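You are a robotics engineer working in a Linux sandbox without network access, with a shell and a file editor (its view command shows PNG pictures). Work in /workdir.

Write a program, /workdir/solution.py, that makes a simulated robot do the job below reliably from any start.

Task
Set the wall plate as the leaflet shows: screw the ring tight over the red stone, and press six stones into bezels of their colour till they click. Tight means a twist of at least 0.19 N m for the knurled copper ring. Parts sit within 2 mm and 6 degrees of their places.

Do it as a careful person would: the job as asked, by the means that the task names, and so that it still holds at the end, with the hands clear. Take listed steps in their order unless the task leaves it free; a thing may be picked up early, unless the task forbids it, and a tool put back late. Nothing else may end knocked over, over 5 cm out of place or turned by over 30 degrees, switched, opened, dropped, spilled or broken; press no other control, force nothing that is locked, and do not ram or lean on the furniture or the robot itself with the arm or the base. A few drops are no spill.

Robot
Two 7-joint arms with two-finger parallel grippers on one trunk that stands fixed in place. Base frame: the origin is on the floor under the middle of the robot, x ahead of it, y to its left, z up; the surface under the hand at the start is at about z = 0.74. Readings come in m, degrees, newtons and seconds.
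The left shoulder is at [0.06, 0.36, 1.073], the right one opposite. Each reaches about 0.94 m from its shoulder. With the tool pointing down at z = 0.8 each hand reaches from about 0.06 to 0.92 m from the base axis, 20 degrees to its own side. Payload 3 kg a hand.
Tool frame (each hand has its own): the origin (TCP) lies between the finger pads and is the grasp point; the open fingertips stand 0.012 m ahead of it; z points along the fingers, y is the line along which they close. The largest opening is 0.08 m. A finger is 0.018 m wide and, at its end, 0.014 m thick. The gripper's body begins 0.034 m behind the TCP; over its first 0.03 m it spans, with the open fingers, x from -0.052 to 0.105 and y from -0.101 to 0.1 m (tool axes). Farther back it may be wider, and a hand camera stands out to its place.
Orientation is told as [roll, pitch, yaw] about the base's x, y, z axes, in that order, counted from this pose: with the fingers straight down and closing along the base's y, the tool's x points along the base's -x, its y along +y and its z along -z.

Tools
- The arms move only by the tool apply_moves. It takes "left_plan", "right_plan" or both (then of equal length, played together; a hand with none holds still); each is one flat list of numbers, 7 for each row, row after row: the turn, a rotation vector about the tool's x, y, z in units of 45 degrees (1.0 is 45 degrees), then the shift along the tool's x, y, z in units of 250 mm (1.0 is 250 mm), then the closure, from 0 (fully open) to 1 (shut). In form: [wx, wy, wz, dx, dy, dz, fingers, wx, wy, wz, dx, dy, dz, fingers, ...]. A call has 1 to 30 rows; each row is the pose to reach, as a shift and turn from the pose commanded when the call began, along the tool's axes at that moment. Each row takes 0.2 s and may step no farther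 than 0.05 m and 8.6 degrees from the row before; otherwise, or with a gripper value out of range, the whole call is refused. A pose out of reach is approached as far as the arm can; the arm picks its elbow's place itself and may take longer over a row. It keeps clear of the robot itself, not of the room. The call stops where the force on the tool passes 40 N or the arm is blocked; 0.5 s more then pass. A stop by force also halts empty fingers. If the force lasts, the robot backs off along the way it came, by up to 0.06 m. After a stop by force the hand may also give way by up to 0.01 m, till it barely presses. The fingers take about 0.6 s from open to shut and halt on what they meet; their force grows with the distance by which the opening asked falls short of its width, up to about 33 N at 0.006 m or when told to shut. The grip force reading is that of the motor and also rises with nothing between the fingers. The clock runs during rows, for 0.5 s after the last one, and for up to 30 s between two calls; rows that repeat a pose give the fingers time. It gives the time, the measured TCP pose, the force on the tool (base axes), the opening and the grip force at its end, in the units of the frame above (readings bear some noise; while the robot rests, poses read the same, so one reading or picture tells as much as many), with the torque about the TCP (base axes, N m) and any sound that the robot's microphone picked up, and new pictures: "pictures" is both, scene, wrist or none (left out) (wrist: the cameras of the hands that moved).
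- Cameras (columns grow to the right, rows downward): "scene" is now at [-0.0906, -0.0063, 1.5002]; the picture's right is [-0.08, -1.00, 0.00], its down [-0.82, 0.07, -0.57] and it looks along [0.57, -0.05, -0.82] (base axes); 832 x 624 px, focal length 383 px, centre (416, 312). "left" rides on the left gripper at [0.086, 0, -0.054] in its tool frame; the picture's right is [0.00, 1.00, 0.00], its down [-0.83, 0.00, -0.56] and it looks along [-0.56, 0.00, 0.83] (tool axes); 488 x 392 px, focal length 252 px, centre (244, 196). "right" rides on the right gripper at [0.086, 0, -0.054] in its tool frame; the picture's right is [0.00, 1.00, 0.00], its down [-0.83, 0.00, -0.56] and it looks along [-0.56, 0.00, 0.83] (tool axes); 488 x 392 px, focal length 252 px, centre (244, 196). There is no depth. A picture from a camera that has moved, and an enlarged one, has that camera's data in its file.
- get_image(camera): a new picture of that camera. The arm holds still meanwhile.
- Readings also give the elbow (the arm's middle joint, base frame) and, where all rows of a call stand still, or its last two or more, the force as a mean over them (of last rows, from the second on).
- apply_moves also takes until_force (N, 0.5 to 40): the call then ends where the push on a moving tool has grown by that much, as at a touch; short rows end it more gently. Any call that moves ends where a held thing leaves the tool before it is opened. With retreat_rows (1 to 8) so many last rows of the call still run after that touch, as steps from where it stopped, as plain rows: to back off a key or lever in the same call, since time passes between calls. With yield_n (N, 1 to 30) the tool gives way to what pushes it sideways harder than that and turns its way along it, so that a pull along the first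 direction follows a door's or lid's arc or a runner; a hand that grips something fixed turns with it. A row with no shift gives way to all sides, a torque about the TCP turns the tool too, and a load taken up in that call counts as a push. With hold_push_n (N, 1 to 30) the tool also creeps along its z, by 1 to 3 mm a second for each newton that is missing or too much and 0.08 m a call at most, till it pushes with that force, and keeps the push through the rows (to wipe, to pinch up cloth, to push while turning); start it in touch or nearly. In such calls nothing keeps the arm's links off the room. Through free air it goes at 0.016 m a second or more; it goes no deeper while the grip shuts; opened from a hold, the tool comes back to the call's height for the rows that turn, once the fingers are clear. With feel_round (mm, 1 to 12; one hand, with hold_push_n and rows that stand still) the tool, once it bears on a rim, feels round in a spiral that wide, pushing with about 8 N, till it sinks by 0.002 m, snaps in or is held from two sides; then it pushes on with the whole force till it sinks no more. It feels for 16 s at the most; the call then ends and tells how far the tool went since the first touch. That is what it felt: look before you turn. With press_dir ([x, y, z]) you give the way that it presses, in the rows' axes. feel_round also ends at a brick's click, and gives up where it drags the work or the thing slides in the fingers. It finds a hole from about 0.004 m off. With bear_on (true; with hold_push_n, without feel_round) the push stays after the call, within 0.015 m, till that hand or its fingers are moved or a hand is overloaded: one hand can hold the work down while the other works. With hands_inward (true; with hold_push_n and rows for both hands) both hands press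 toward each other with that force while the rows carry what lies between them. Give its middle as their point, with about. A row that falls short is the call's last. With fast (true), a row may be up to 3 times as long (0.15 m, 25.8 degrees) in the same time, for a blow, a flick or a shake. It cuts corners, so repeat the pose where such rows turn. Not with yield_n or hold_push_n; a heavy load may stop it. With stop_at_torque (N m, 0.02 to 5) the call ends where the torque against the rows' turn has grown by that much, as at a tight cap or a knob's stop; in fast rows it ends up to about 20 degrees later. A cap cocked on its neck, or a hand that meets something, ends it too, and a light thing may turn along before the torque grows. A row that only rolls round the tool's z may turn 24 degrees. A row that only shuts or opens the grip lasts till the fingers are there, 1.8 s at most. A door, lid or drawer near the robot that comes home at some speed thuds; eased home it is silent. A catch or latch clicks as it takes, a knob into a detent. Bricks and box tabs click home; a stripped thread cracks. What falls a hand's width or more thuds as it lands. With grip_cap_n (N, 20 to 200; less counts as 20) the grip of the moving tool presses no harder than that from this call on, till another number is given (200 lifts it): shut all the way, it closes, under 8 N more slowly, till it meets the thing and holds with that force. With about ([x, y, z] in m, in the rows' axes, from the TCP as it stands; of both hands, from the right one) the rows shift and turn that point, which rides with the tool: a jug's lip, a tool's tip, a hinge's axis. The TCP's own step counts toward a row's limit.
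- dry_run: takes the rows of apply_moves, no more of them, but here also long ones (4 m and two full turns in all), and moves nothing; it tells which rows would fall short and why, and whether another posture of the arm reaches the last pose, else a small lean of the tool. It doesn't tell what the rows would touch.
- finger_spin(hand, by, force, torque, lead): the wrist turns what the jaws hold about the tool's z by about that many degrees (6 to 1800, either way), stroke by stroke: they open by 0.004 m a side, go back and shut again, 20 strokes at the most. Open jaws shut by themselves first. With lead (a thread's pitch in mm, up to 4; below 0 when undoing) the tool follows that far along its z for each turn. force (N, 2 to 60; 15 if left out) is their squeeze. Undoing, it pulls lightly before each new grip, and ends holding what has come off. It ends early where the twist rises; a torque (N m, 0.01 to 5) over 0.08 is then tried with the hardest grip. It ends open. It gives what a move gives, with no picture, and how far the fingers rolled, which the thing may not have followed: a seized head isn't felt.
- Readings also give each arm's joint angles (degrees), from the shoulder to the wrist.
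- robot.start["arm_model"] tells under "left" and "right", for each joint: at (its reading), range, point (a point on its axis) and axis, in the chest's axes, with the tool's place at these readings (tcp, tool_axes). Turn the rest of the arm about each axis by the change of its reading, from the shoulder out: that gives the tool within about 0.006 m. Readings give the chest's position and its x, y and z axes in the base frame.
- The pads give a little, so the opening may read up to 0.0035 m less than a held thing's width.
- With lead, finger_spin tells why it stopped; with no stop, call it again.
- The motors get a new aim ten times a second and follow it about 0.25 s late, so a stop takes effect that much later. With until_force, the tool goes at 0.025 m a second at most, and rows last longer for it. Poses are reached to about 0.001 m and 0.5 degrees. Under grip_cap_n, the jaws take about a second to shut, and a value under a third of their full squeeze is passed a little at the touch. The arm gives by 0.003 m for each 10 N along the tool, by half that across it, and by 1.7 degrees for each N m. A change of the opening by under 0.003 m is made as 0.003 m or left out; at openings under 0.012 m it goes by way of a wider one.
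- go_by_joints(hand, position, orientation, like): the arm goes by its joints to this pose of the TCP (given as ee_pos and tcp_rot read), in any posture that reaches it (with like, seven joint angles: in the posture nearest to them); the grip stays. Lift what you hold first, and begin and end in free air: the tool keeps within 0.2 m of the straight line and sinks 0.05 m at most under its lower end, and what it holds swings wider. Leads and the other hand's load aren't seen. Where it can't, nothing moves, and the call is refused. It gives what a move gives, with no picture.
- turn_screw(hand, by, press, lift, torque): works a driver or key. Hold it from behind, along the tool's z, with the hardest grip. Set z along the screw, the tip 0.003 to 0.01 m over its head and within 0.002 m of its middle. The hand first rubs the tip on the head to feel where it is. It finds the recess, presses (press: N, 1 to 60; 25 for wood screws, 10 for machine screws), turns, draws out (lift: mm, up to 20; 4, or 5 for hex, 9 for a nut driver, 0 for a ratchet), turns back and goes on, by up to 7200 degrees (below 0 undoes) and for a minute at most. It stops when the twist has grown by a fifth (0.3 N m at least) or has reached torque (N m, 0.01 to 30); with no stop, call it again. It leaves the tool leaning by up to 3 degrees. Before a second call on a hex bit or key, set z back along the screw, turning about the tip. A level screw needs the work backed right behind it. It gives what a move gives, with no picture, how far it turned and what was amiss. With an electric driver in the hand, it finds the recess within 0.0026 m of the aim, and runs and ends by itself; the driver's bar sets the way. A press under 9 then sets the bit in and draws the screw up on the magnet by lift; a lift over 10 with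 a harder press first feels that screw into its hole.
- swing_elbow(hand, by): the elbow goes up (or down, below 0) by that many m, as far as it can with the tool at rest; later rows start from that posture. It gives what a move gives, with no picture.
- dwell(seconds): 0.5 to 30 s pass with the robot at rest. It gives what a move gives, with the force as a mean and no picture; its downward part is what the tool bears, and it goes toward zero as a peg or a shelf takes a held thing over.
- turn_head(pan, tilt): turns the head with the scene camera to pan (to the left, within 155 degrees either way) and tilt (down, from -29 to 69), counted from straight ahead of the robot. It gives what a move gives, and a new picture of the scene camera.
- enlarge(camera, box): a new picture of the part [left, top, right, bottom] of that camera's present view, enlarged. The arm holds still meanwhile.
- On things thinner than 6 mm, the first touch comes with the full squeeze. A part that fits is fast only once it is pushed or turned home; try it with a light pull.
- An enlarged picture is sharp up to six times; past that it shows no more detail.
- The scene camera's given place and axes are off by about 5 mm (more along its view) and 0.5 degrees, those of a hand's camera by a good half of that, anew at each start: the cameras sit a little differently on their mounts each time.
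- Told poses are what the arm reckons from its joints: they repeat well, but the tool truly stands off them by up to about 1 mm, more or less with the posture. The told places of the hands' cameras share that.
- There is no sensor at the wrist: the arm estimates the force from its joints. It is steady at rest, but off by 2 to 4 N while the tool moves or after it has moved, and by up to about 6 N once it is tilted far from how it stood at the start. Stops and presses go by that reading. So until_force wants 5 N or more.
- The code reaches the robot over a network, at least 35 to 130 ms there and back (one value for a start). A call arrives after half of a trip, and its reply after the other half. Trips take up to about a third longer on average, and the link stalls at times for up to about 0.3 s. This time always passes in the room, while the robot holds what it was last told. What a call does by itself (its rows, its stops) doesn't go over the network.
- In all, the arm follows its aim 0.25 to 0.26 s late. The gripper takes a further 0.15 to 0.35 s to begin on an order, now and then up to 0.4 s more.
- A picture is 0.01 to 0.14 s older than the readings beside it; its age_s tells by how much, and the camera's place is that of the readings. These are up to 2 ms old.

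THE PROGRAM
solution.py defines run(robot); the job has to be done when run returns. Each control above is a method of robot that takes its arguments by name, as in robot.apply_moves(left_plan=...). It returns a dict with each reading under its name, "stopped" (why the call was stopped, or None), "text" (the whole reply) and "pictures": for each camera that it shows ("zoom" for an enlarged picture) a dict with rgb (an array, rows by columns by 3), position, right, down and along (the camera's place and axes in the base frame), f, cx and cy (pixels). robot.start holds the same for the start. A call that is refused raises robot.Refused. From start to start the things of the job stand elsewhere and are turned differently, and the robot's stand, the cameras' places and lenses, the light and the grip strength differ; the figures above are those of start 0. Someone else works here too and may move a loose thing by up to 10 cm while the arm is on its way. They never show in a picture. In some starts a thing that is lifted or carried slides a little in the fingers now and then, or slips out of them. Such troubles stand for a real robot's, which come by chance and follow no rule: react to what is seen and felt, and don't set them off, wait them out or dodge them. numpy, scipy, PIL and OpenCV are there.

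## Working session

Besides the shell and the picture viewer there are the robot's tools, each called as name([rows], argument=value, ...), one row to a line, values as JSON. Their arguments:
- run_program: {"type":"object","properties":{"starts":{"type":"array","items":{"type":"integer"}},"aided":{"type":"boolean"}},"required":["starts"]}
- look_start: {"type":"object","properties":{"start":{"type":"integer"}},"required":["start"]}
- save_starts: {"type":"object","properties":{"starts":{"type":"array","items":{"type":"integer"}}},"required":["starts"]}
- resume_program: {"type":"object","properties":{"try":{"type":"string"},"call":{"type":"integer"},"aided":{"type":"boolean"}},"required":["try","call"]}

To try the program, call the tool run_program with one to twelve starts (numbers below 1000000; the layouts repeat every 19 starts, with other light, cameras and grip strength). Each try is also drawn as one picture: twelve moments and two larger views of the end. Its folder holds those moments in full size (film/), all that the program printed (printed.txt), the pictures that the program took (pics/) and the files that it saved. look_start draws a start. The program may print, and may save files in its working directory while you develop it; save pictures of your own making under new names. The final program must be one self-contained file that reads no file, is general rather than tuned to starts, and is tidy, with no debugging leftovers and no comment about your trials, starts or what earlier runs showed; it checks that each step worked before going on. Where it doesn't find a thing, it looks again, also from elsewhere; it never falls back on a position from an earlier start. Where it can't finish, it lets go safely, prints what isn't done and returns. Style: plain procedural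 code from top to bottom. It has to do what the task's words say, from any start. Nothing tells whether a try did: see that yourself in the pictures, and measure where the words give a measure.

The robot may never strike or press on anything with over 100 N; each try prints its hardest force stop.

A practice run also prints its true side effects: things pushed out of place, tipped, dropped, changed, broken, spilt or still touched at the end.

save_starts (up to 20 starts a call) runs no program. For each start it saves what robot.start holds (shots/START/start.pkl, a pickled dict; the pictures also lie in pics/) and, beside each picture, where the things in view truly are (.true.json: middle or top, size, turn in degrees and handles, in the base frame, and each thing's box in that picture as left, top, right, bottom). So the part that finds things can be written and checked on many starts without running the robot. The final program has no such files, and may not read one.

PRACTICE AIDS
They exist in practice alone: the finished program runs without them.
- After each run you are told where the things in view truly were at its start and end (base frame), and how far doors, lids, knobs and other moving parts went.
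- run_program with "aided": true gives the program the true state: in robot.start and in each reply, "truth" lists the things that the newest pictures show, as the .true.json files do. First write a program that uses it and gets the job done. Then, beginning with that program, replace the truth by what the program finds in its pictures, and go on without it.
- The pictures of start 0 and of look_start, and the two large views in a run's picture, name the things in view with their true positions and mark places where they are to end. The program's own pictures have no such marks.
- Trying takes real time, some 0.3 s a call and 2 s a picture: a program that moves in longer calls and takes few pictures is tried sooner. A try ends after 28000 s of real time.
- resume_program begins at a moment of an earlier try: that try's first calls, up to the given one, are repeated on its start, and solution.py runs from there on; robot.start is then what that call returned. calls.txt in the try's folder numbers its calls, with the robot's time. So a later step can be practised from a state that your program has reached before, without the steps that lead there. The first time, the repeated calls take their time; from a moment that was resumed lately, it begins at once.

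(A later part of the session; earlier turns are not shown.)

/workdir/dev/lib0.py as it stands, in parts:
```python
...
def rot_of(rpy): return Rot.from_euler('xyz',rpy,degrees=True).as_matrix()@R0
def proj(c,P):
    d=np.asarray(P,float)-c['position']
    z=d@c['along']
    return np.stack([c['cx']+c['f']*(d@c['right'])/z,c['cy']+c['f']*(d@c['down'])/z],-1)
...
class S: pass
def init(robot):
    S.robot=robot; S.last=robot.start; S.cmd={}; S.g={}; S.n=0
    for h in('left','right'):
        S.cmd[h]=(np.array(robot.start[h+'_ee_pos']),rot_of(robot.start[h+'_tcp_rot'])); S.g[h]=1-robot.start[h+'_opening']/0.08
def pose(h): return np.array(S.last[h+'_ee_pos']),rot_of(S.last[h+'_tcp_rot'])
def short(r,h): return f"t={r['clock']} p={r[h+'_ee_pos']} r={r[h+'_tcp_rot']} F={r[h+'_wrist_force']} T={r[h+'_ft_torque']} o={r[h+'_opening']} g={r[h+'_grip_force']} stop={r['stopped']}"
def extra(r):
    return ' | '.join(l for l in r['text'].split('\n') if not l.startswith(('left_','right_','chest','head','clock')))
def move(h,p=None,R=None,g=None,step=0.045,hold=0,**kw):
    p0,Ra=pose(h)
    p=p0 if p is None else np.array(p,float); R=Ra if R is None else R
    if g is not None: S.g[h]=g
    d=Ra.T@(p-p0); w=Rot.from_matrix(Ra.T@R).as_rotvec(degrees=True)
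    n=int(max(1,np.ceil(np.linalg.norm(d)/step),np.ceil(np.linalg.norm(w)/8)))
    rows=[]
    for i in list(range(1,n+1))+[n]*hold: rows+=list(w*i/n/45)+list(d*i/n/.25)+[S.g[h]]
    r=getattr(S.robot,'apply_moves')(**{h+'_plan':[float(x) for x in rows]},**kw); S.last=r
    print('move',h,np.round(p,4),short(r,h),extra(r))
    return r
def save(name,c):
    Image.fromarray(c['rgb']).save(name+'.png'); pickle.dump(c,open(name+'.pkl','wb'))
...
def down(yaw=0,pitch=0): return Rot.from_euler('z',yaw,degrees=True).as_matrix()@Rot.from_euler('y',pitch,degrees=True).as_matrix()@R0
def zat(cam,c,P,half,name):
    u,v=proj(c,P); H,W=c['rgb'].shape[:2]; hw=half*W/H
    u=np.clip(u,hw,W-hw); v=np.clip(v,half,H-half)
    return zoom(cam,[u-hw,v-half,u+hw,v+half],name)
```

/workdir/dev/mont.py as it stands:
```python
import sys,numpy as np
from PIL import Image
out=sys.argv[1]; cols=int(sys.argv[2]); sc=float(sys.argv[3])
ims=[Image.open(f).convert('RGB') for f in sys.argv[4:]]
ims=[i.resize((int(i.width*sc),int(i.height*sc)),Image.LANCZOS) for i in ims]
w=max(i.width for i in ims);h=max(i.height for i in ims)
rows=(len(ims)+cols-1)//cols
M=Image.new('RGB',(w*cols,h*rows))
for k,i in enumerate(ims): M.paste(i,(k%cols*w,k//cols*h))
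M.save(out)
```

View /workdir/v/a.png

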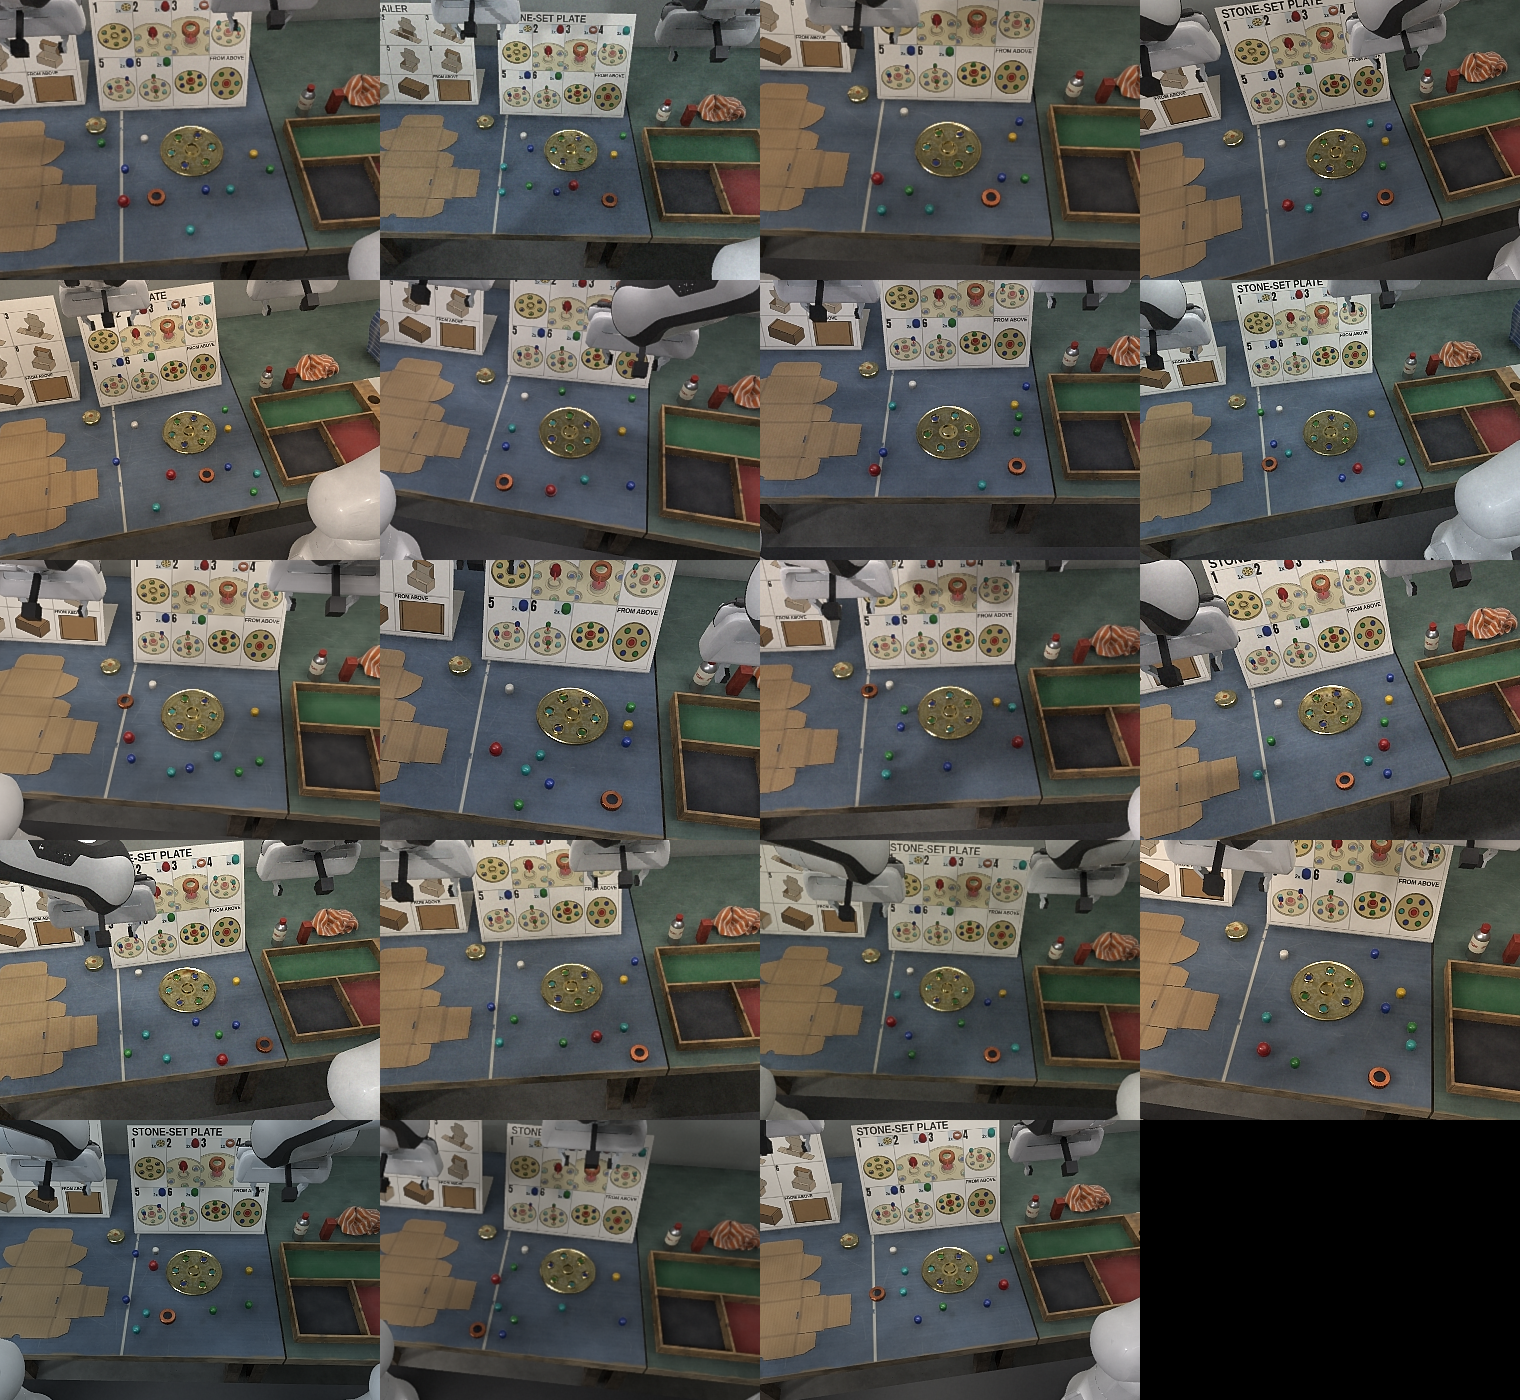

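```bash
cd /workdir; cat >> dev/lib0.py <<'EOF'
def hpic(h,name):
    r=S.robot.get_image(camera=h); c=r['pictures'][h]; S.last={**S.last,**{k:v for k,v in r.items() if k.startswith(h+'_')}}
    c['tcp'],c['R']=pose(h); save(name,c); return c
def hzat(h,c,P,half,name):
    z=zat(h,c,P,half,name); z['tcp'],z['R']=pose(h); save(name,z); return z
EOF
sed -i "s/    print('move',h,np.round(p,4),short(r,h),extra(r))/    S.log.write(' '.join(map(str,['move',h,np.round(p,4),short(r,h),extra(r)]))+'\\\\n'); S.log.flush()/; s/S.robot=robot;/S.robot=robot; S.log=open('log.txt','w');/; s/; print(name,c\['rgb'\].shape.*extra(r)); return c/; return c/" dev/lib0.py
cat dev/lib0.py - > solution.py <<'EOF'
def run(robot):
    init(robot)
    move('left',[0.35,0.5,1.05],down())
    P=np.array([0.511,-0.102,0.747])
    move('right',[0.5,-0.1,0.92],down())
    k=0
    for yaw,z,pitch,ahead in ((0,0.87,0,0.04),(0,0.83,0,0.05),(-80,0.87,0,0.04),(-80,0.83,0,0.05),(0,0.87,20,0.0),(80,0.87,0,0.04),(80,0.83,0,0.05),(150,0.87,0,0.04),(80,0.87,0,0.04)):
        d=np.array([np.cos(np.radians(yaw)),np.sin(np.radians(yaw)),0])
        p=P+d*ahead; p[2]=z
        move('right',p,down(yaw,pitch),hold=1)
        hpic('right',f'p{k}'); k+=1
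    move('right',[0.4,-0.1,0.85],down())
    for name,P in (('teal',[0.385,-0.18,0.749]),('red',[0.372,0.069,0.752]),('ring',[0.378,-0.007,0.746])):
        move('right',[P[0]-0.07,P[1],0.785],down(),hold=1)
        c=hpic('right',name+'_far'); hzat('right',c,P,33 if name!='ring' else 40,name+'_farz')
        move('right',[P[0],P[1],0.785],down(),hold=1)
        c=hpic('right',name+'_near'); hzat('right',c,P,50,name+'_nearz')
        move('right',[P[0]+0.07,P[1],0.80],down(),hold=1)
        c=hpic('right',name+'_top'); hzat('right',c,P,60,name+'_topz')
EOF
```

```text
(no output)
```

run_program(starts=[0])

```text
start 0: the program ran to its end; ended at 42 s after 48 calls; force stops 0; side effects: none; picture: runs/005_start0/film.png
truly, at the start (base frame, m): engraved wall plate middle [0.511, -0.102, 0.748], turned -84.0 degrees; large red stone middle [0.372, 0.069, 0.752], turned 44.0 degrees; teal stone middle [0.287, -0.076, 0.749], turned -89.0 degrees; blue stone middle [0.389, -0.123, 0.749], turned 11.0 degrees; green stone middle [0.55, 0.125, 0.749], turned -24.0 degrees; teal stone middle [0.385, -0.18, 0.749], turned 104.0 degrees; blue stone middle [0.464, 0.066, 0.749], turned 170.0 degrees; green stone middle [0.436, -0.286, 0.749], turned 160.0 degrees; knurled copper ring middle [0.378, -0.007, 0.746], turned -168.0 degrees; brown mailer right lid wing middle [0.542, 0.251, 0.741], turned to 0.0 degrees (shut 90.0, open 0.0); round brass pill case middle [0.61, 0.14, 0.749], turned -90.0 degrees; brown mailer right back ear middle [0.46, 0.243, 0.741], turned to 0.0 degrees (shut 90.0, open 0.0); yellow stone middle [0.485, -0.255, 0.749], turned -90.0 degrees; brown mailer lid middle [0.542, 0.345, 0.741], turned to -0.0 degrees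 (shut 90.0, open 0.0); brown mailer tuck flap middle [0.619, 0.345, 0.741], turned to -0.0 degrees (shut 90.0, open 0.0); wall plate leaflet middle [0.758, -0.071, 0.873], turned -92.0 degrees
truly, at the end (base frame, m): engraved wall plate middle [0.511, -0.102, 0.748], turned -84.0 degrees; large red stone middle [0.372, 0.069, 0.752], turned 44.0 degrees; teal stone middle [0.287, -0.076, 0.749], turned -89.0 degrees; blue stone middle [0.389, -0.123, 0.749], turned 11.0 degrees; green stone middle [0.55, 0.125, 0.749], turned -24.0 degrees; teal stone middle [0.385, -0.18, 0.749], turned 104.0 degrees; blue stone middle [0.464, 0.066, 0.749], turned 170.0 degrees; green stone middle [0.436, -0.286, 0.749], turned 160.0 degrees; knurled copper ring middle [0.378, -0.007, 0.746], turned -168.0 degrees; white stone middle [0.555, 0.015, 0.749], turned -90.0 degrees; brown mailer right inner wall middle [0.38, 0.164, 0.741], turned to -0.0 degrees (shut 90.0, open 0.0); brown mailer right wall top middle [0.38, 0.197, 0.741], turned to -0.0 degrees (shut 90.0, open 0.0); round brass pill case middle [0.61, 0.14, 0.749], turned -90.0 degrees; brown mailer right outer wall middle [0.38, 0.231, 0.741], turned to -0.0 degrees (shut 90.0, open 0.0); yellow stone middle [0.485, -0.255, 0.749], turned -90.0 degrees; brown mailer right back ear middle [0.46, 0.243, 0.741], turned to 0.0 degrees (shut 90.0, open 0.0)
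truly, parts that move: brown mailer right lid wing turns from 90 (shut) to 0 (open) degrees: 0 at the start, 0 to 0 on the way, 0 at the end; brown mailer right back ear turns from 90 (shut) to 0 (open) degrees: 0 at the start, 0 to 0 on the way, 0 at the end; brown mailer lid turns from 90 (shut) to 0 (open) degrees: -0 at the start, -0 to -0 on the way, -0 at the end; brown mailer tuck flap turns from 90 (shut) to 0 (open) degrees: -0 at the start, -0 to -0 on the way, -0 at the end; brown mailer left wall top turns from 90 (shut) to 0 (open) degrees: -0 at the start, -0 to -0 on the way, -0 at the end; brown mailer left inner wall turns from 90 (shut) to 0 (open) degrees: -0 at the start, -0 to -0 on the way, -0 at the end; brown mailer left outer wall turns from 90 (shut) to 0 (open) degrees: -0 at the start, -0 to -0 on the way, -0 at the end; brown mailer left front ear turns from 90 (shut) to 0 (open) degrees: -0 at the start, -0 to -0 on the way, -0 at the end
```

```bash
cd /workdir/runs/005_start0; python3 ../../dev/mont.py ../../v/a.png 3 1 p?.png; python3 ../../dev/mont.py ../../v/b.png 3 1 {teal,red,ring}_{far,near,top}z.png; cut -c1-110 log.txt | head -13
```

```text
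move left [0.35 0.5  1.05] t=2.4 p=[0.3498, 0.4995, 1.0503] r=[-0.3, -0.1, 0.0] F=[3.0, -1.5, -0.8] T=[0.07, 0
move right [ 0.5  -0.1   0.92] t=4.0 p=[0.4995, -0.0995, 0.9197] r=[0.0, 0.0, 0.0] F=[0.0, -1.6, 0.3] T=[0.21,
move right [ 0.551 -0.102  0.87 ] t=5.2 p=[0.5515, -0.1032, 0.8709] r=[0.0, 0.0, 0.0] F=[-1.4, -1.7, 0.1] T=[0
move right [ 0.561 -0.102  0.83 ] t=6.3 p=[0.5608, -0.1013, 0.8292] r=[0.0, 0.0, 0.0] F=[0.3, -1.1, 1.8] T=[0.
move right [ 0.5179 -0.1414  0.87  ] t=9.4 p=[0.5174, -0.1415, 0.8704] r=[0.1, 0.2, -80.0] F=[-1.9, -0.5, -0.8
move right [ 0.5197 -0.1512  0.83  ] t=10.4 p=[0.5201, -0.1515, 0.8302] r=[-0.1, -0.2, -79.9] F=[0.0, -0.8, 1.
move right [ 0.511 -0.102  0.87 ] t=13.6 p=[0.511, -0.1016, 0.8701] r=[0.1, 19.9, -0.1] F=[-1.1, -2.0, 1.4] T=
move right [ 0.5179 -0.0626  0.87  ] t=16.7 p=[0.518, -0.0628, 0.8695] r=[0.1, 0.1, 79.9] F=[-1.1, -1.5, 0.9] 
move right [ 0.5197 -0.0528  0.83  ] t=17.8 p=[0.5196, -0.0524, 0.8304] r=[0.0, 0.1, 80.0] F=[-0.8, -4.0, -0.4
move right [ 0.4764 -0.082   0.87  ] t=20.4 p=[0.4765, -0.0823, 0.8698] r=[-0.2, 0.1, 150.3] F=[-0.1, -0.5, -0
move right [ 0.5179 -0.0626  0.87  ] t=23.2 p=[0.5174, -0.0625, 0.8694] r=[0.0, 0.2, 79.8] F=[-1.0, -1.6, 0.1]
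move right [ 0.4  -0.1   0.85] t=26.1 p=[0.4007, -0.1008, 0.8512] r=[0.2, 0.1, -0.1] F=[-0.6, -1.6, 1.2] T=[0.
move right [ 0.315 -0.18   0.785] t=27.4 p=[0.3143, -0.1801, 0.7845] r=[0.2, 0.2, 0.1] F=[-0.7, -2.2, 2.5] T=[
```

View /workdir/v/a.png

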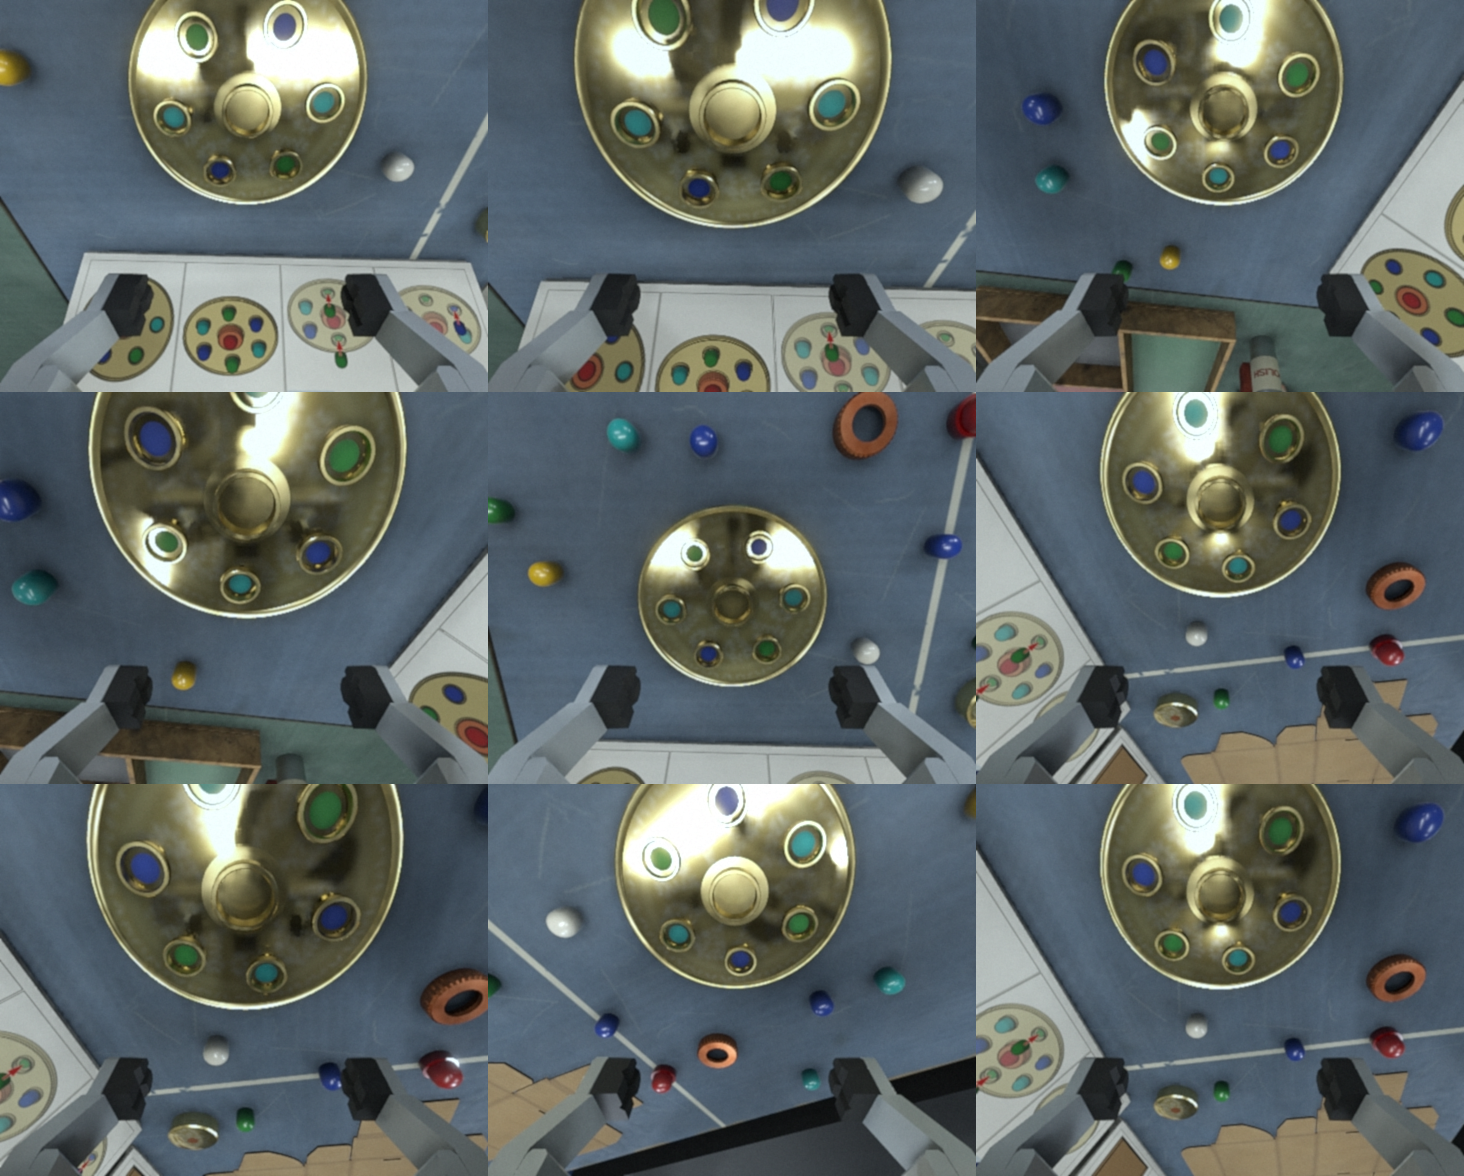

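View /workdir/v/b.png

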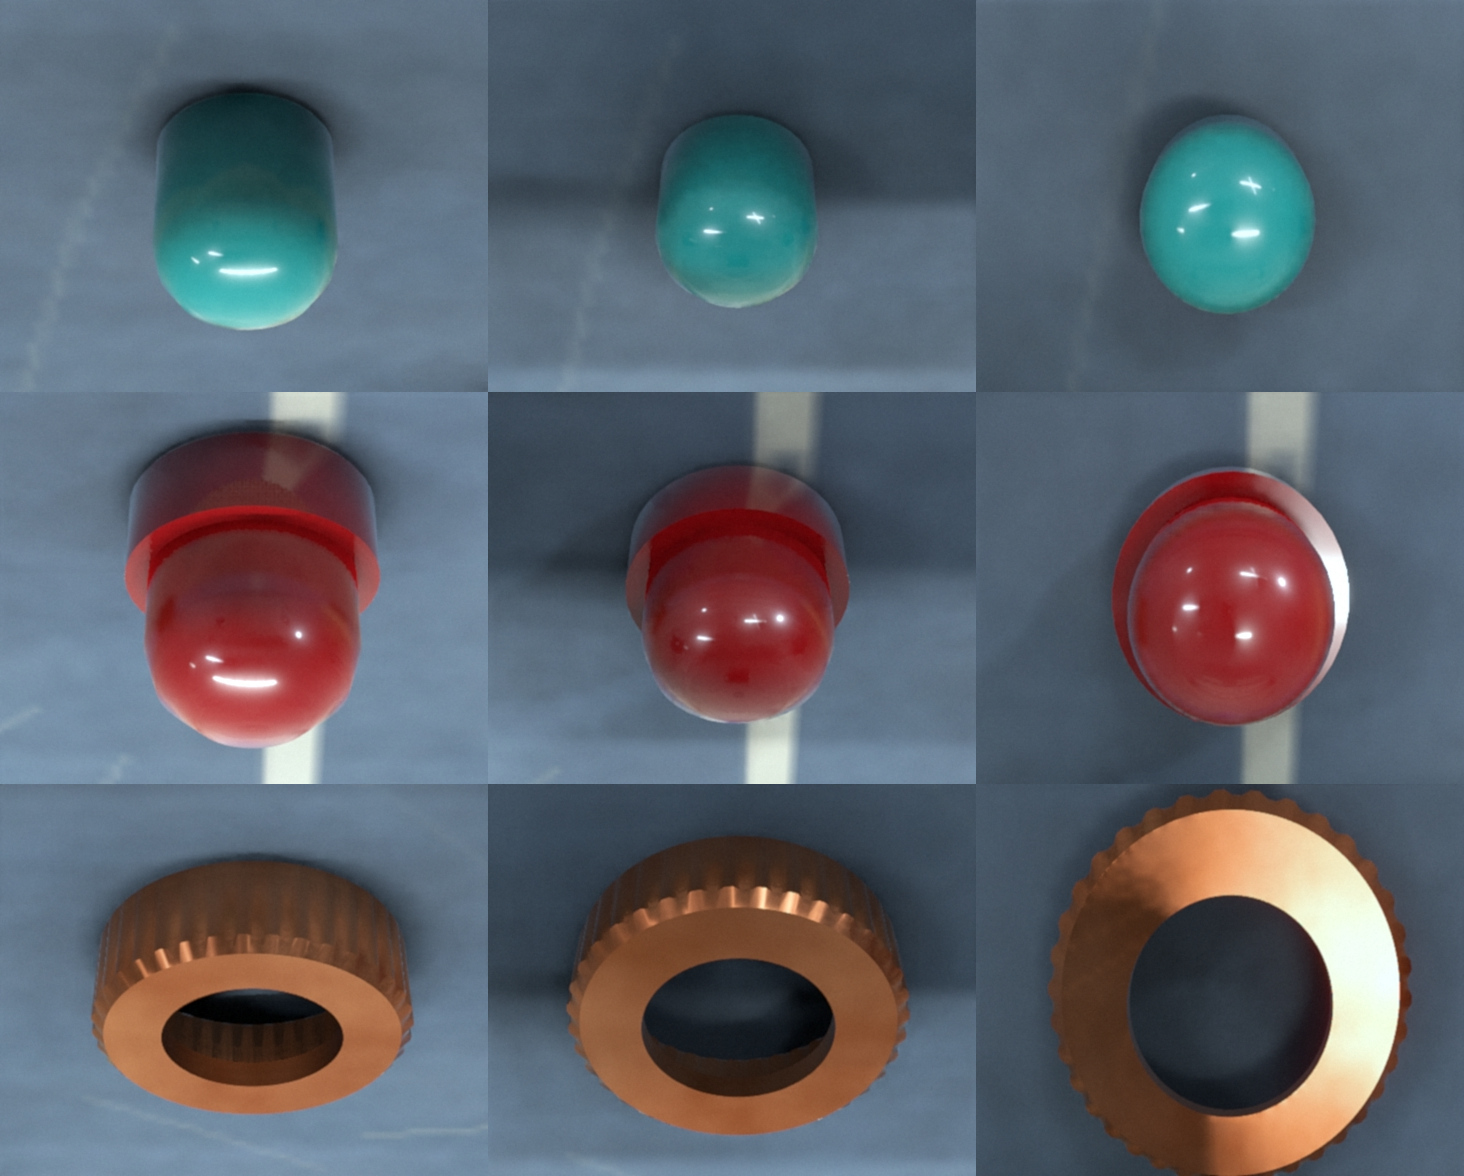

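```bash
cd /workdir; cat > dev/cal.py <<'EOF'
import sys; sys.path.insert(0,'dev')
from lib0 import *
from scipy.optimize import least_squares
from scipy.ndimage import map_coordinates, gaussian_filter1d
D='runs/005_start0/'
V=[pickle.load(open(D+f'p{k}.pkl','rb')) for k in range(9)]
def axes(c): return np.array([c['right'],c['down'],c['along']]).T
def fix(c,e):
    A=axes(c); d=dict(c); d['position']=c['position']+A@e[:3]; B=A@Rot.from_rotvec(e[3:6]).as_matrix()
    d['right'],d['down'],d['along']=B.T; return d
def discs(p,r=0.052,z=0.7475):
    a=p[2]+np.arange(6)*np.pi/3
    return np.c_[p[0]+r*np.cos(a),p[1]+r*np.sin(a),np.full(6,z)]
th=np.linspace(0,2*np.pi,32,endpoint=False); U=np.c_[np.cos(th),np.sin(th),0*th]
def measure(c,C,rad,span):
    im=c['rgb'].astype(float); s=np.maximum(im[...,1],im[...,2])-im[...,0]
    out=[]
    for k,Ck in enumerate(C):
        uv=proj(c,Ck+U*rad); t=np.roll(uv,-1,0)-np.roll(uv,1,0); n=np.c_[t[:,1],-t[:,0]]; n/=np.linalg.norm(n,axis=1)[:,None]
        if (n*(uv-uv.mean(0))).sum()<0: n=-n
        o=np.arange(-span-2,span+2.01,.25); q=uv[:,None]+n[:,None]*o[:,None]
        if q.min()<1 or q[...,0].max()>487 or q[...,1].max()>391: continue
        pr=map_coordinates(s,[q[...,1]-.5,q[...,0]-.5],order=1); g=-gaussian_filter1d(pr,3,axis=1,order=1)
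        j=g[:,8:-8].argmax(1)+8; i=np.arange(len(j)); a,b,d=g[i,j-1],g[i,j],g[i,j+1]
        off=o[j]+.25*np.clip(.5*(a-d)/(a-2*b+d-1e-9),-1,1)
        out.append((k,uv+n*off[:,None],n))
    return out
if __name__=='__main__':
  x=np.r_[np.zeros(6),0.511,-0.102,np.radians(-84),0.052,0.7475,0.007]
  for span in (7,4,2,2):
    M=[measure(fix(c,x),discs(x[6:9],x[9],x[10]),x[11],span) for c in V]
    def res(x):
        C=discs(x[6:9],x[9],x[10]); r=[]
        for c,m in zip(V,M):
            d=fix(c,x)
            for k,q,n in m: r.append(((proj(d,C[k]+U*x[11])-q)*n).sum(1))
        return np.concatenate(r)
    s=least_squares(res,x,loss='cauchy',f_scale=.4,x_scale=1e-3); x=s.x
    print(np.round(x[:3]*1e3,2),np.round(np.degrees(x[3:6]),2),np.round(x[6:8],4),np.degrees(x[8]),np.round(x[9:],5),np.median(abs(s.fun)))
  pickle.dump(x,open('dev/cal0.pkl','wb'))
  for c,m in zip(V,M):
    d=fix(c,x)
    def r2(p):
        C=discs(p,x[9],x[10]); return np.concatenate([((proj(d,C[k]+U*x[11])-q)*n).sum(1) for k,q,n in m])
    s=least_squares(r2,x[6:9],loss='cauchy',f_scale=.4,x_scale=1e-3)
    print(len(m),np.round((s.x-x[6:9])*1e3,2),np.round(np.median(abs(s.fun)),3), np.round(c['R'].T@(c['position']-c['tcp']),4))
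EOF
python3 dev/cal.py
```

```text
[-0.17 -1.86 -1.5 ] [-0.04 -0.33 -0.12] [ 0.5119 -0.1027] -84.40666064017906 [0.05215 0.74757 0.00672] 0.30428304564149533
[-0.65 -1.78 -1.54] [-0.04 -0.2  -0.05] [ 0.5119 -0.1027] -84.44709142094246 [0.05208 0.74788 0.00689] 0.18361029383554467
[-0.67 -1.73 -1.61] [-0.04 -0.21 -0.03] [ 0.5119 -0.1027] -84.4707796702885 [0.05208 0.74793 0.0069 ] 0.18354507722855273
[-0.67 -1.74 -1.61] [-0.04 -0.21 -0.03] [ 0.5119 -0.1027] -84.47089160305734 [0.05208 0.74793 0.0069 ] 0.1832485935438332
6 [ 0.07 -0.12 -0.46] 0.226 [ 0.0861 -0.0005 -0.0545]
4 [ 0.1   0.16 -0.62] 0.254 [ 0.086  -0.0004 -0.0549]
5 [-0.03 -0.06 -0.04] 0.13 [ 0.0855  0.     -0.0545]
5 [-0.04  0.11 -0.89] 0.214 [ 0.086   0.0003 -0.0545]
6 [-0.01 -0.02  0.25] 0.268 [ 0.0862 -0.0002 -0.0547]
6 [-0.03 -0.05  0.31] 0.1 [ 0.0866 -0.0003 -0.0547]
5 [ 0.09 -0.03 -0.13] 0.155 [ 0.0864 -0.0005 -0.0544]
5 [ 0.01 -0.01  0.45] 0.154 [ 0.0869  0.     -0.0544]
6 [-0.15  0.08 -0.08] 0.136 [ 0.0866 -0.0005 -0.0547]
```

```bash
cd /workdir; cat > dev/t.py <<'EOF'
import sys; sys.path.insert(0,'dev')
from cal import *
x=pickle.load(open('dev/cal0.pkl','rb'))
a=np.array([[0,1,0],[-0.83,0,-0.56],[-0.56,0,0.83]]).T
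for c in V:
    A=c['R'].T@axes(c)
    print(c['tcp'],c['position'],np.round(A[:,2],4),np.round(A[:,0],4),c['age_s'])
for i in range(0,19,3):
    s=pickle.load(open(f'shots/{i}/start.pkl','rb')); c=s['pictures']['right']; R=rot_of(s['right_tcp_rot'])
    print(np.round(R.T@(c['position']-s['right_ee_pos']),4),np.round((R.T@axes(c))[:,2],4))
# outline overlays
def rev(profile,P):
    t=np.linspace(0,2*np.pi,120); return [P+np.c_[r*np.cos(t),r*np.sin(t),z+0*t] for r,z in profile]
def draw(name,profile,P,D=D):
    c=fix(pickle.load(open(D+name+'.pkl','rb')),x); im=c['rgb'].copy()
    for q in rev(profile,P): cv2.polylines(im,[np.round((proj(c,q)-.5)*16).astype(np.int32)],False,(255,255,0),1,cv2.LINE_AA,4)
    return im
def dome(r,z0,h): return [(r*np.cos(a),z0+h*np.sin(a)) for a in np.radians([0,20,40,60,80])]
ims=[]
for n,pr,P in (('teal',[(.01,0)]+dome(.01,.012,.007),[0.3857,-0.1807,.7403]),('red',[(.014,0),(.014,.008),(.0115,.008)]+dome(.0115,.016,.008),[0.3727,0.0685,.7403]),('ring',[(.021,0),(.021,.011),(.0195,.012),(.012,.012),(.012,.009)],[0.3787,-0.0075,.7403])):
    ims.append(np.hstack([draw(n+'_'+v+'z',pr,np.array(P)) for v in('far','near','top')]))
P=np.array([x[6],x[7],.7403]); B=discs(x[6:9],z=.7403); B=B[np.linalg.norm(B[:,:2]-[.464,-.081],axis=1).argmin()]
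ims.append(np.hstack([draw('sock',[(.017,.016),(.0145,.016),(.023,.007)],P,'runs/004_start0/'),draw('bez',[(.0125,.012),(.0105,.012),(.0125,.007),(.007,.0073)],B,'runs/004_start0/'),draw('rim',[(.08,0),(.08,.007)],P,'runs/004_start0/')]))
Image.fromarray(np.vstack(ims)).save('v/a.png')
EOF
python3 dev/t.py
```

```text
[ 0.5515 -0.1032  0.8709] [ 0.4654 -0.1037  0.9254] [-0.5615 -0.0013  0.8274] [-1.3e-03  1.0e+00  7.0e-04] 0.039
[ 0.5608 -0.1013  0.8292] [ 0.4748 -0.1017  0.8841] [-5.618e-01 -6.000e-04  8.273e-01] [-4.e-04  1.e+00  3.e-04] 0.034
[ 0.5174 -0.1415  0.8704] [ 0.5025 -0.0575  0.9252] [-5.617e-01 -7.000e-04  8.273e-01] [-1.e-04  1.e+00  7.e-04] 0.033
[ 0.5201 -0.1515  0.8302] [ 0.5054 -0.0666  0.8844] [-5.632e-01 -8.000e-04  8.264e-01] [-1.1e-03  1.0e+00  2.0e-04] 0.017
[ 0.511  -0.1016  0.8701] [ 0.4486 -0.1018  0.9509] [-5.610e-01 -1.000e-04  8.278e-01] [-6.e-04  1.e+00 -2.e-04] 0.019
[ 0.518  -0.0628  0.8695] [ 0.5032 -0.148   0.9244] [-0.5614 -0.      0.8275] [-3.e-04  1.e+00 -3.e-04] 0.018
[ 0.5196 -0.0524  0.8304] [ 0.5051 -0.1375  0.885 ] [-5.616e-01 -5.000e-04  8.274e-01] [-1.0000e-03  1.0001e+00 -0.0000e+00] 0.036
[ 0.4765 -0.0823  0.8698] [ 0.5518 -0.1255  0.9244] [-5.626e-01 -2.000e-04  8.268e-01] [-9.e-04  1.e+00 -4.e-04] 0.037
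[ 0.5174 -0.0625  0.8694] [ 0.5026 -0.1476  0.9244] [-5.622e-01 -2.000e-04  8.270e-01] [-1.e-04  1.e+00  1.e-04] 0.017
[ 0.0859 -0.0003 -0.0547] [-5.620e-01 -8.000e-04  8.271e-01]
[ 0.0862 -0.0003 -0.0546] [-0.5636 -0.0014  0.8261]
[ 0.0861  0.0004 -0.0544] [-5.634e-01 -2.000e-04  8.262e-01]
[ 0.0858  0.0003 -0.0545] [-0.5628  0.0015  0.8265]
[ 0.0869  0.0004 -0.0548] [-0.5628  0.0025  0.8267]
[ 0.0861  0.0004 -0.0544] [-5.614e-01 -1.000e-04  8.276e-01]
[ 0.0861 -0.0004 -0.0545] [-0.563  -0.001   0.8265]
```

View /workdir/v/a.png

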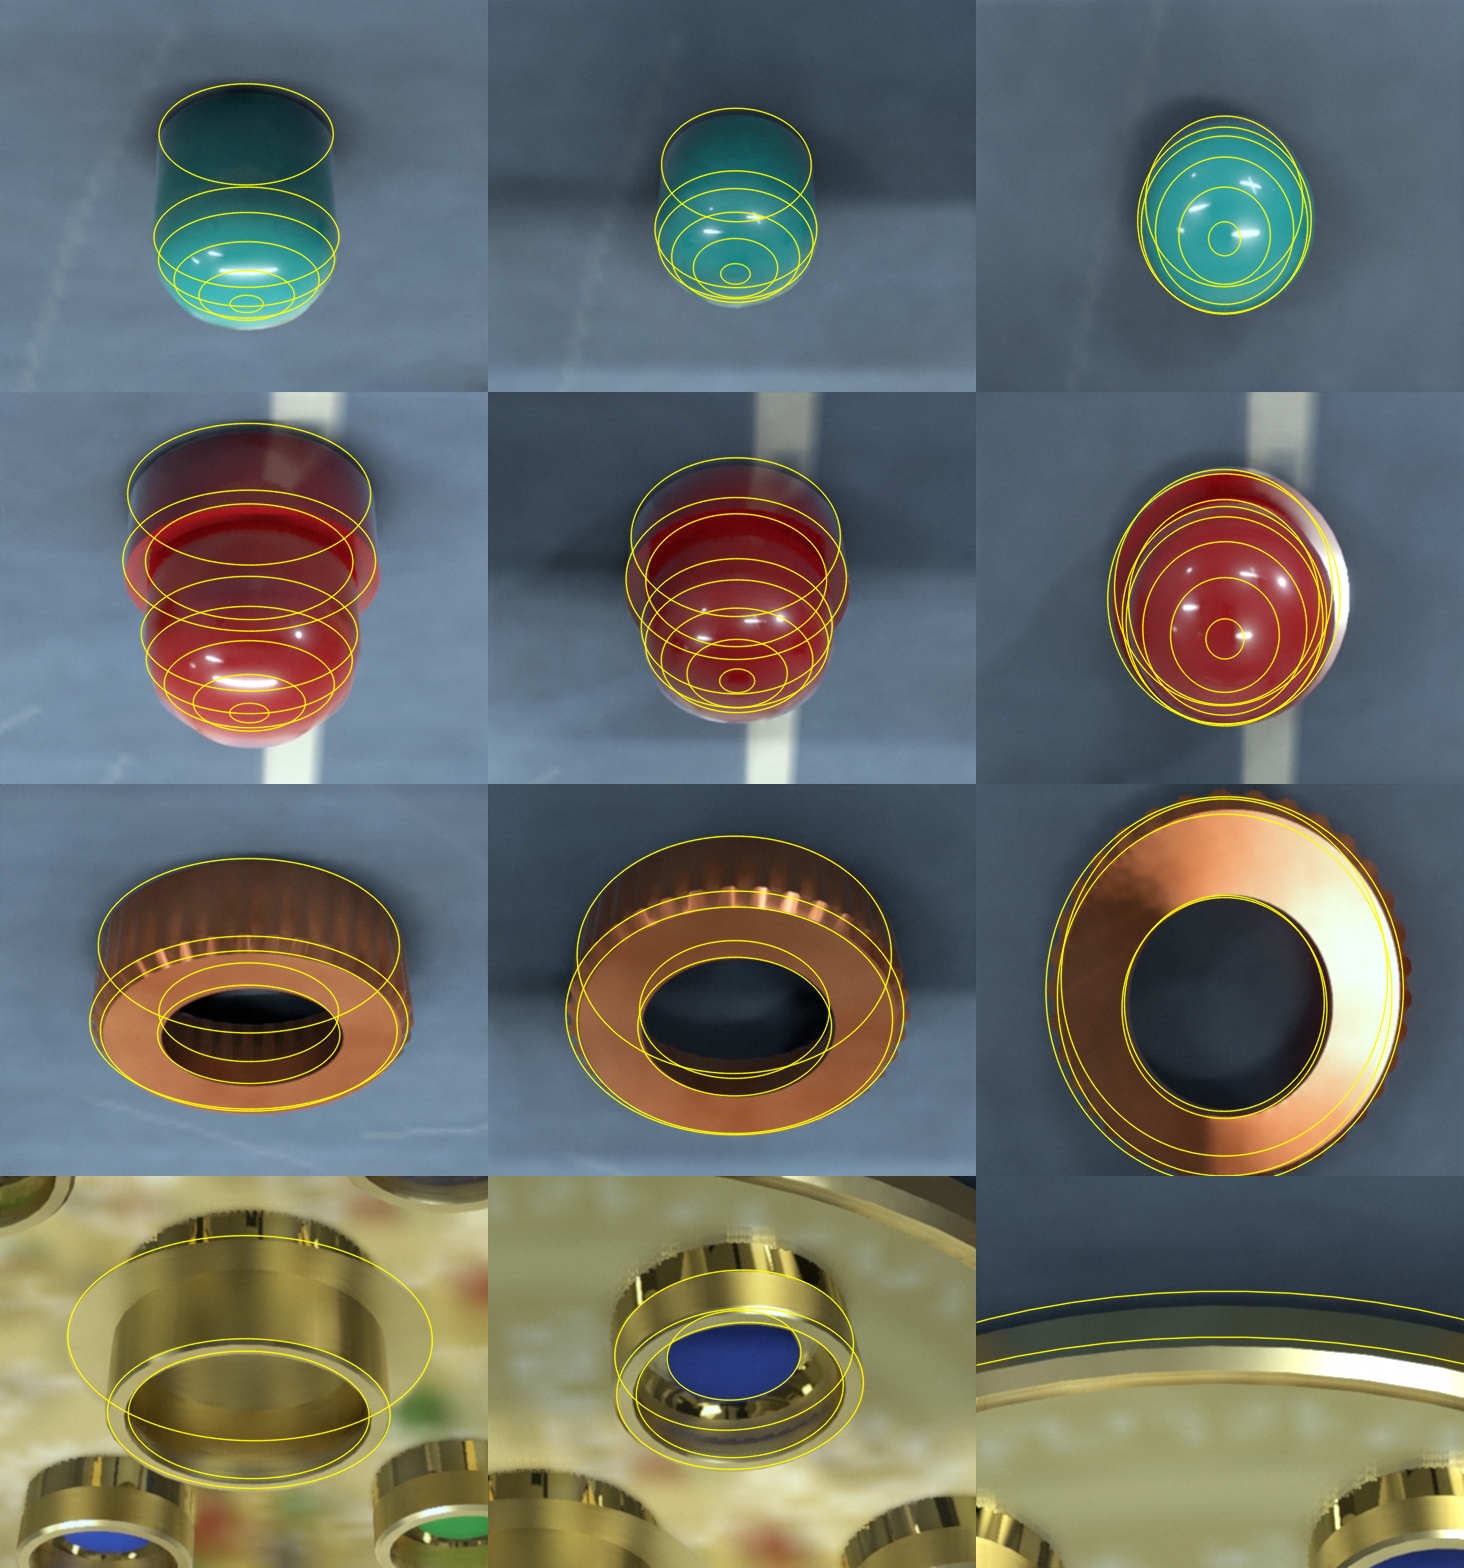

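```bash
cd /workdir; cat >> dev/lib0.py <<'EOF'
CAMP=np.array([0.0862,0,-0.0546]); _a=np.radians(34.23)
CAMA=np.array([[0,1,0],[-np.cos(_a),0,-np.sin(_a)],[-np.sin(_a),0,np.cos(_a)]]).T
def tool_of(c):
    A=np.array([c['right'],c['down'],c['along']]).T; R=Rot.from_matrix(A@CAMA.T).as_matrix(); return c['position']-R@CAMP,R
def log(*a): S.log.write(' '.join(map(str,a))+'\n'); S.log.flush()
def go(h,p=None,R=None,g=None,step=0.045,hold=0,name=None,**kw):
    p0,Ra=S.cmd[h]
    p=p0 if p is None else np.array(p,float); R=Ra if R is None else R
    if g is not None: S.g[h]=g
    d=Ra.T@(p-p0); w=Rot.from_matrix(Ra.T@R).as_rotvec(degrees=True)
    n=int(max(1,np.ceil(np.linalg.norm(d)/step),np.ceil(np.linalg.norm(w)/8)))
    rows=[]
    for i in list(range(1,n+1))+[n]*hold: rows+=list(w*i/n/45)+list(d*i/n/.25)+[S.g[h]]
    if name: kw['pictures']='wrist'
    r=S.robot.apply_moves(**{h+'_plan':[float(x) for x in rows]},**kw); S.last=r
    S.cmd[h]=(p,R); s=''
    if name:
        c=r['pictures'][h]; save(name,c); q,Q=tool_of(c); s=f'cam-cmd {np.round((q-p)*1e3,2)} {np.round(Rot.from_matrix(Q@R.T).as_rotvec(degrees=True),2)}'
    if r['stopped'] or 'hold_push_n' in kw: S.cmd[h]=(q,Q) if name else pose(h)
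    log('go',name,np.round(p,4),short(r,h).split(' stop=')[0],s,' | '.join(l for l in extra(r).split(' | ') if 'joints allow' not in l))
    return r
EOF
cat dev/lib0.py - > solution.py <<'EOF'
def run(robot):
    init(robot); h='right'
    S.cmd[h]=tool_of(robot.start['pictures'][h])
    go('left',[0.35,0.5,1.05],down())
    P=[0.5119,-0.1027]
    red=[0.3727,0.0689]; ring=[0.3788,-0.0070]
    go(h,red+[0.85],down(),g=0.4,name='a0')
    go(h,red+[0.79],name='a1')
    go(h,red+[0.763],step=0.01,name='a2')
    go(h,g=1,hold=2,name='a3')
    go(h,red+[0.80],name='a4')
    go(h,[P[0]+0.02,P[1],0.84],name='a5')
    go(h,P+[0.783],name='a6')
    go(h,P+[0.765],step=0.002,until_force=5,name='a7')
    go(h,g=0.5,hold=1,name='a8')
    go(h,P+[0.81],name='a9')
    go(h,ring+[0.81],g=0.25,name='b0')
    go(h,ring+[0.758],step=0.01,name='b1')
    go(h,g=1,hold=2,name='b2')
    go(h,ring+[0.81],name='b3')
    go(h,P+[0.81],name='b4')
    go(h,P+[0.787],name='b5')
    go(h,P+[0.760],step=0.002,until_force=5,name='b6')
    for k in range(1,7):
        go(h,R=down(-15*k),hold_push_n=6,stop_at_torque=0.25,name=f'c{k}' if k%3==0 else None)
    r=robot.finger_spin(hand=h,by=720,force=15,torque=0.3,lead=2); S.last=r
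    log(r['text'])
    c=hpic(h,'d0')
EOF
```

```text
(no output)
```

run_program(starts=[0])

```text
start 0: the program ran to its end; ended at 88 s after 26 calls; force stops 0; side effects: none; picture: runs/006_start0/film.png
truly, at the start (base frame, m): engraved wall plate middle [0.511, -0.102, 0.748], turned -84.0 degrees; large red stone middle [0.372, 0.069, 0.752], turned 44.0 degrees; teal stone middle [0.287, -0.076, 0.749], turned -89.0 degrees; blue stone middle [0.389, -0.123, 0.749], turned 11.0 degrees; green stone middle [0.55, 0.125, 0.749], turned -24.0 degrees; teal stone middle [0.385, -0.18, 0.749], turned 104.0 degrees; blue stone middle [0.464, 0.066, 0.749], turned 170.0 degrees; green stone middle [0.436, -0.286, 0.749], turned 160.0 degrees; knurled copper ring middle [0.378, -0.007, 0.746], turned -168.0 degrees; brown mailer right lid wing middle [0.542, 0.251, 0.741], turned to 0.0 degrees (shut 90.0, open 0.0); round brass pill case middle [0.61, 0.14, 0.749], turned -90.0 degrees; brown mailer right back ear middle [0.46, 0.243, 0.741], turned to 0.0 degrees (shut 90.0, open 0.0); yellow stone middle [0.485, -0.255, 0.749], turned -90.0 degrees; brown mailer lid middle [0.542, 0.345, 0.741], turned to -0.0 degrees (shut 90.0, open 0.0); brown mailer tuck flap middle [0.619, 0.345, 0.741], turned to -0.0 degrees (shut 90.0, open 0.0); wall plate leaflet middle [0.758, -0.071, 0.873], turned -92.0 degrees
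truly, at the end (base frame, m): engraved wall plate middle [0.511, -0.103, 0.748], turned -84.0 degrees; large red stone middle [0.511, -0.103, 0.759], turned 44.0 degrees; teal stone middle [0.287, -0.076, 0.749], turned -89.0 degrees; blue stone middle [0.389, -0.123, 0.749], turned 11.0 degrees; green stone middle [0.55, 0.125, 0.749], turned -24.0 degrees; teal stone middle [0.385, -0.18, 0.749], turned 104.0 degrees; blue stone middle [0.464, 0.066, 0.749], turned 170.0 degrees; green stone middle [0.436, -0.286, 0.749], turned 160.0 degrees; knurled copper ring middle [0.511, -0.103, 0.754], turned 90.0 degrees; white stone middle [0.555, 0.015, 0.749], turned -90.0 degrees; yellow stone middle [0.485, -0.255, 0.749], turned -90.0 degrees; wall plate leaflet middle [0.758, -0.071, 0.873], turned -92.0 degrees; round brass pill case middle [0.61, 0.14, 0.749], turned -90.0 degrees; brown mailer right inner wall middle [0.38, 0.164, 0.741], turned to -0.0 degrees (shut 90.0, open 0.0); brown mailer left wall top middle [0.38, 0.493, 0.741], turned to -0.0 degrees (shut 90.0, open 0.0); brown mailer left inner wall middle [0.38, 0.526, 0.741], turned to -0.0 degrees (shut 90.0, open 0.0)
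truly, parts that move: brown mailer right lid wing turns from 90 (shut) to 0 (open) degrees: 0 at the start, 0 to 0 on the way, 0 at the end; brown mailer right back ear turns from 90 (shut) to 0 (open) degrees: 0 at the start, 0 to 0 on the way, 0 at the end; brown mailer lid turns from 90 (shut) to 0 (open) degrees: -0 at the start, -0 to -0 on the way, -0 at the end; brown mailer tuck flap turns from 90 (shut) to 0 (open) degrees: -0 at the start, -0 to -0 on the way, -0 at the end; brown mailer left wall top turns from 90 (shut) to 0 (open) degrees: -0 at the start, -0 to -0 on the way, -0 at the end; brown mailer left inner wall turns from 90 (shut) to 0 (open) degrees: -0 at the start, -0 to -0 on the way, -0 at the end; brown mailer left outer wall turns from 90 (shut) to 0 (open) degrees: -0 at the start, -0 to -0 on the way, -0 at the end; brown mailer left front ear turns from 90 (shut) to 0 (open) degrees: -0 at the start, -0 to -0 on the way, -0 at the end
```

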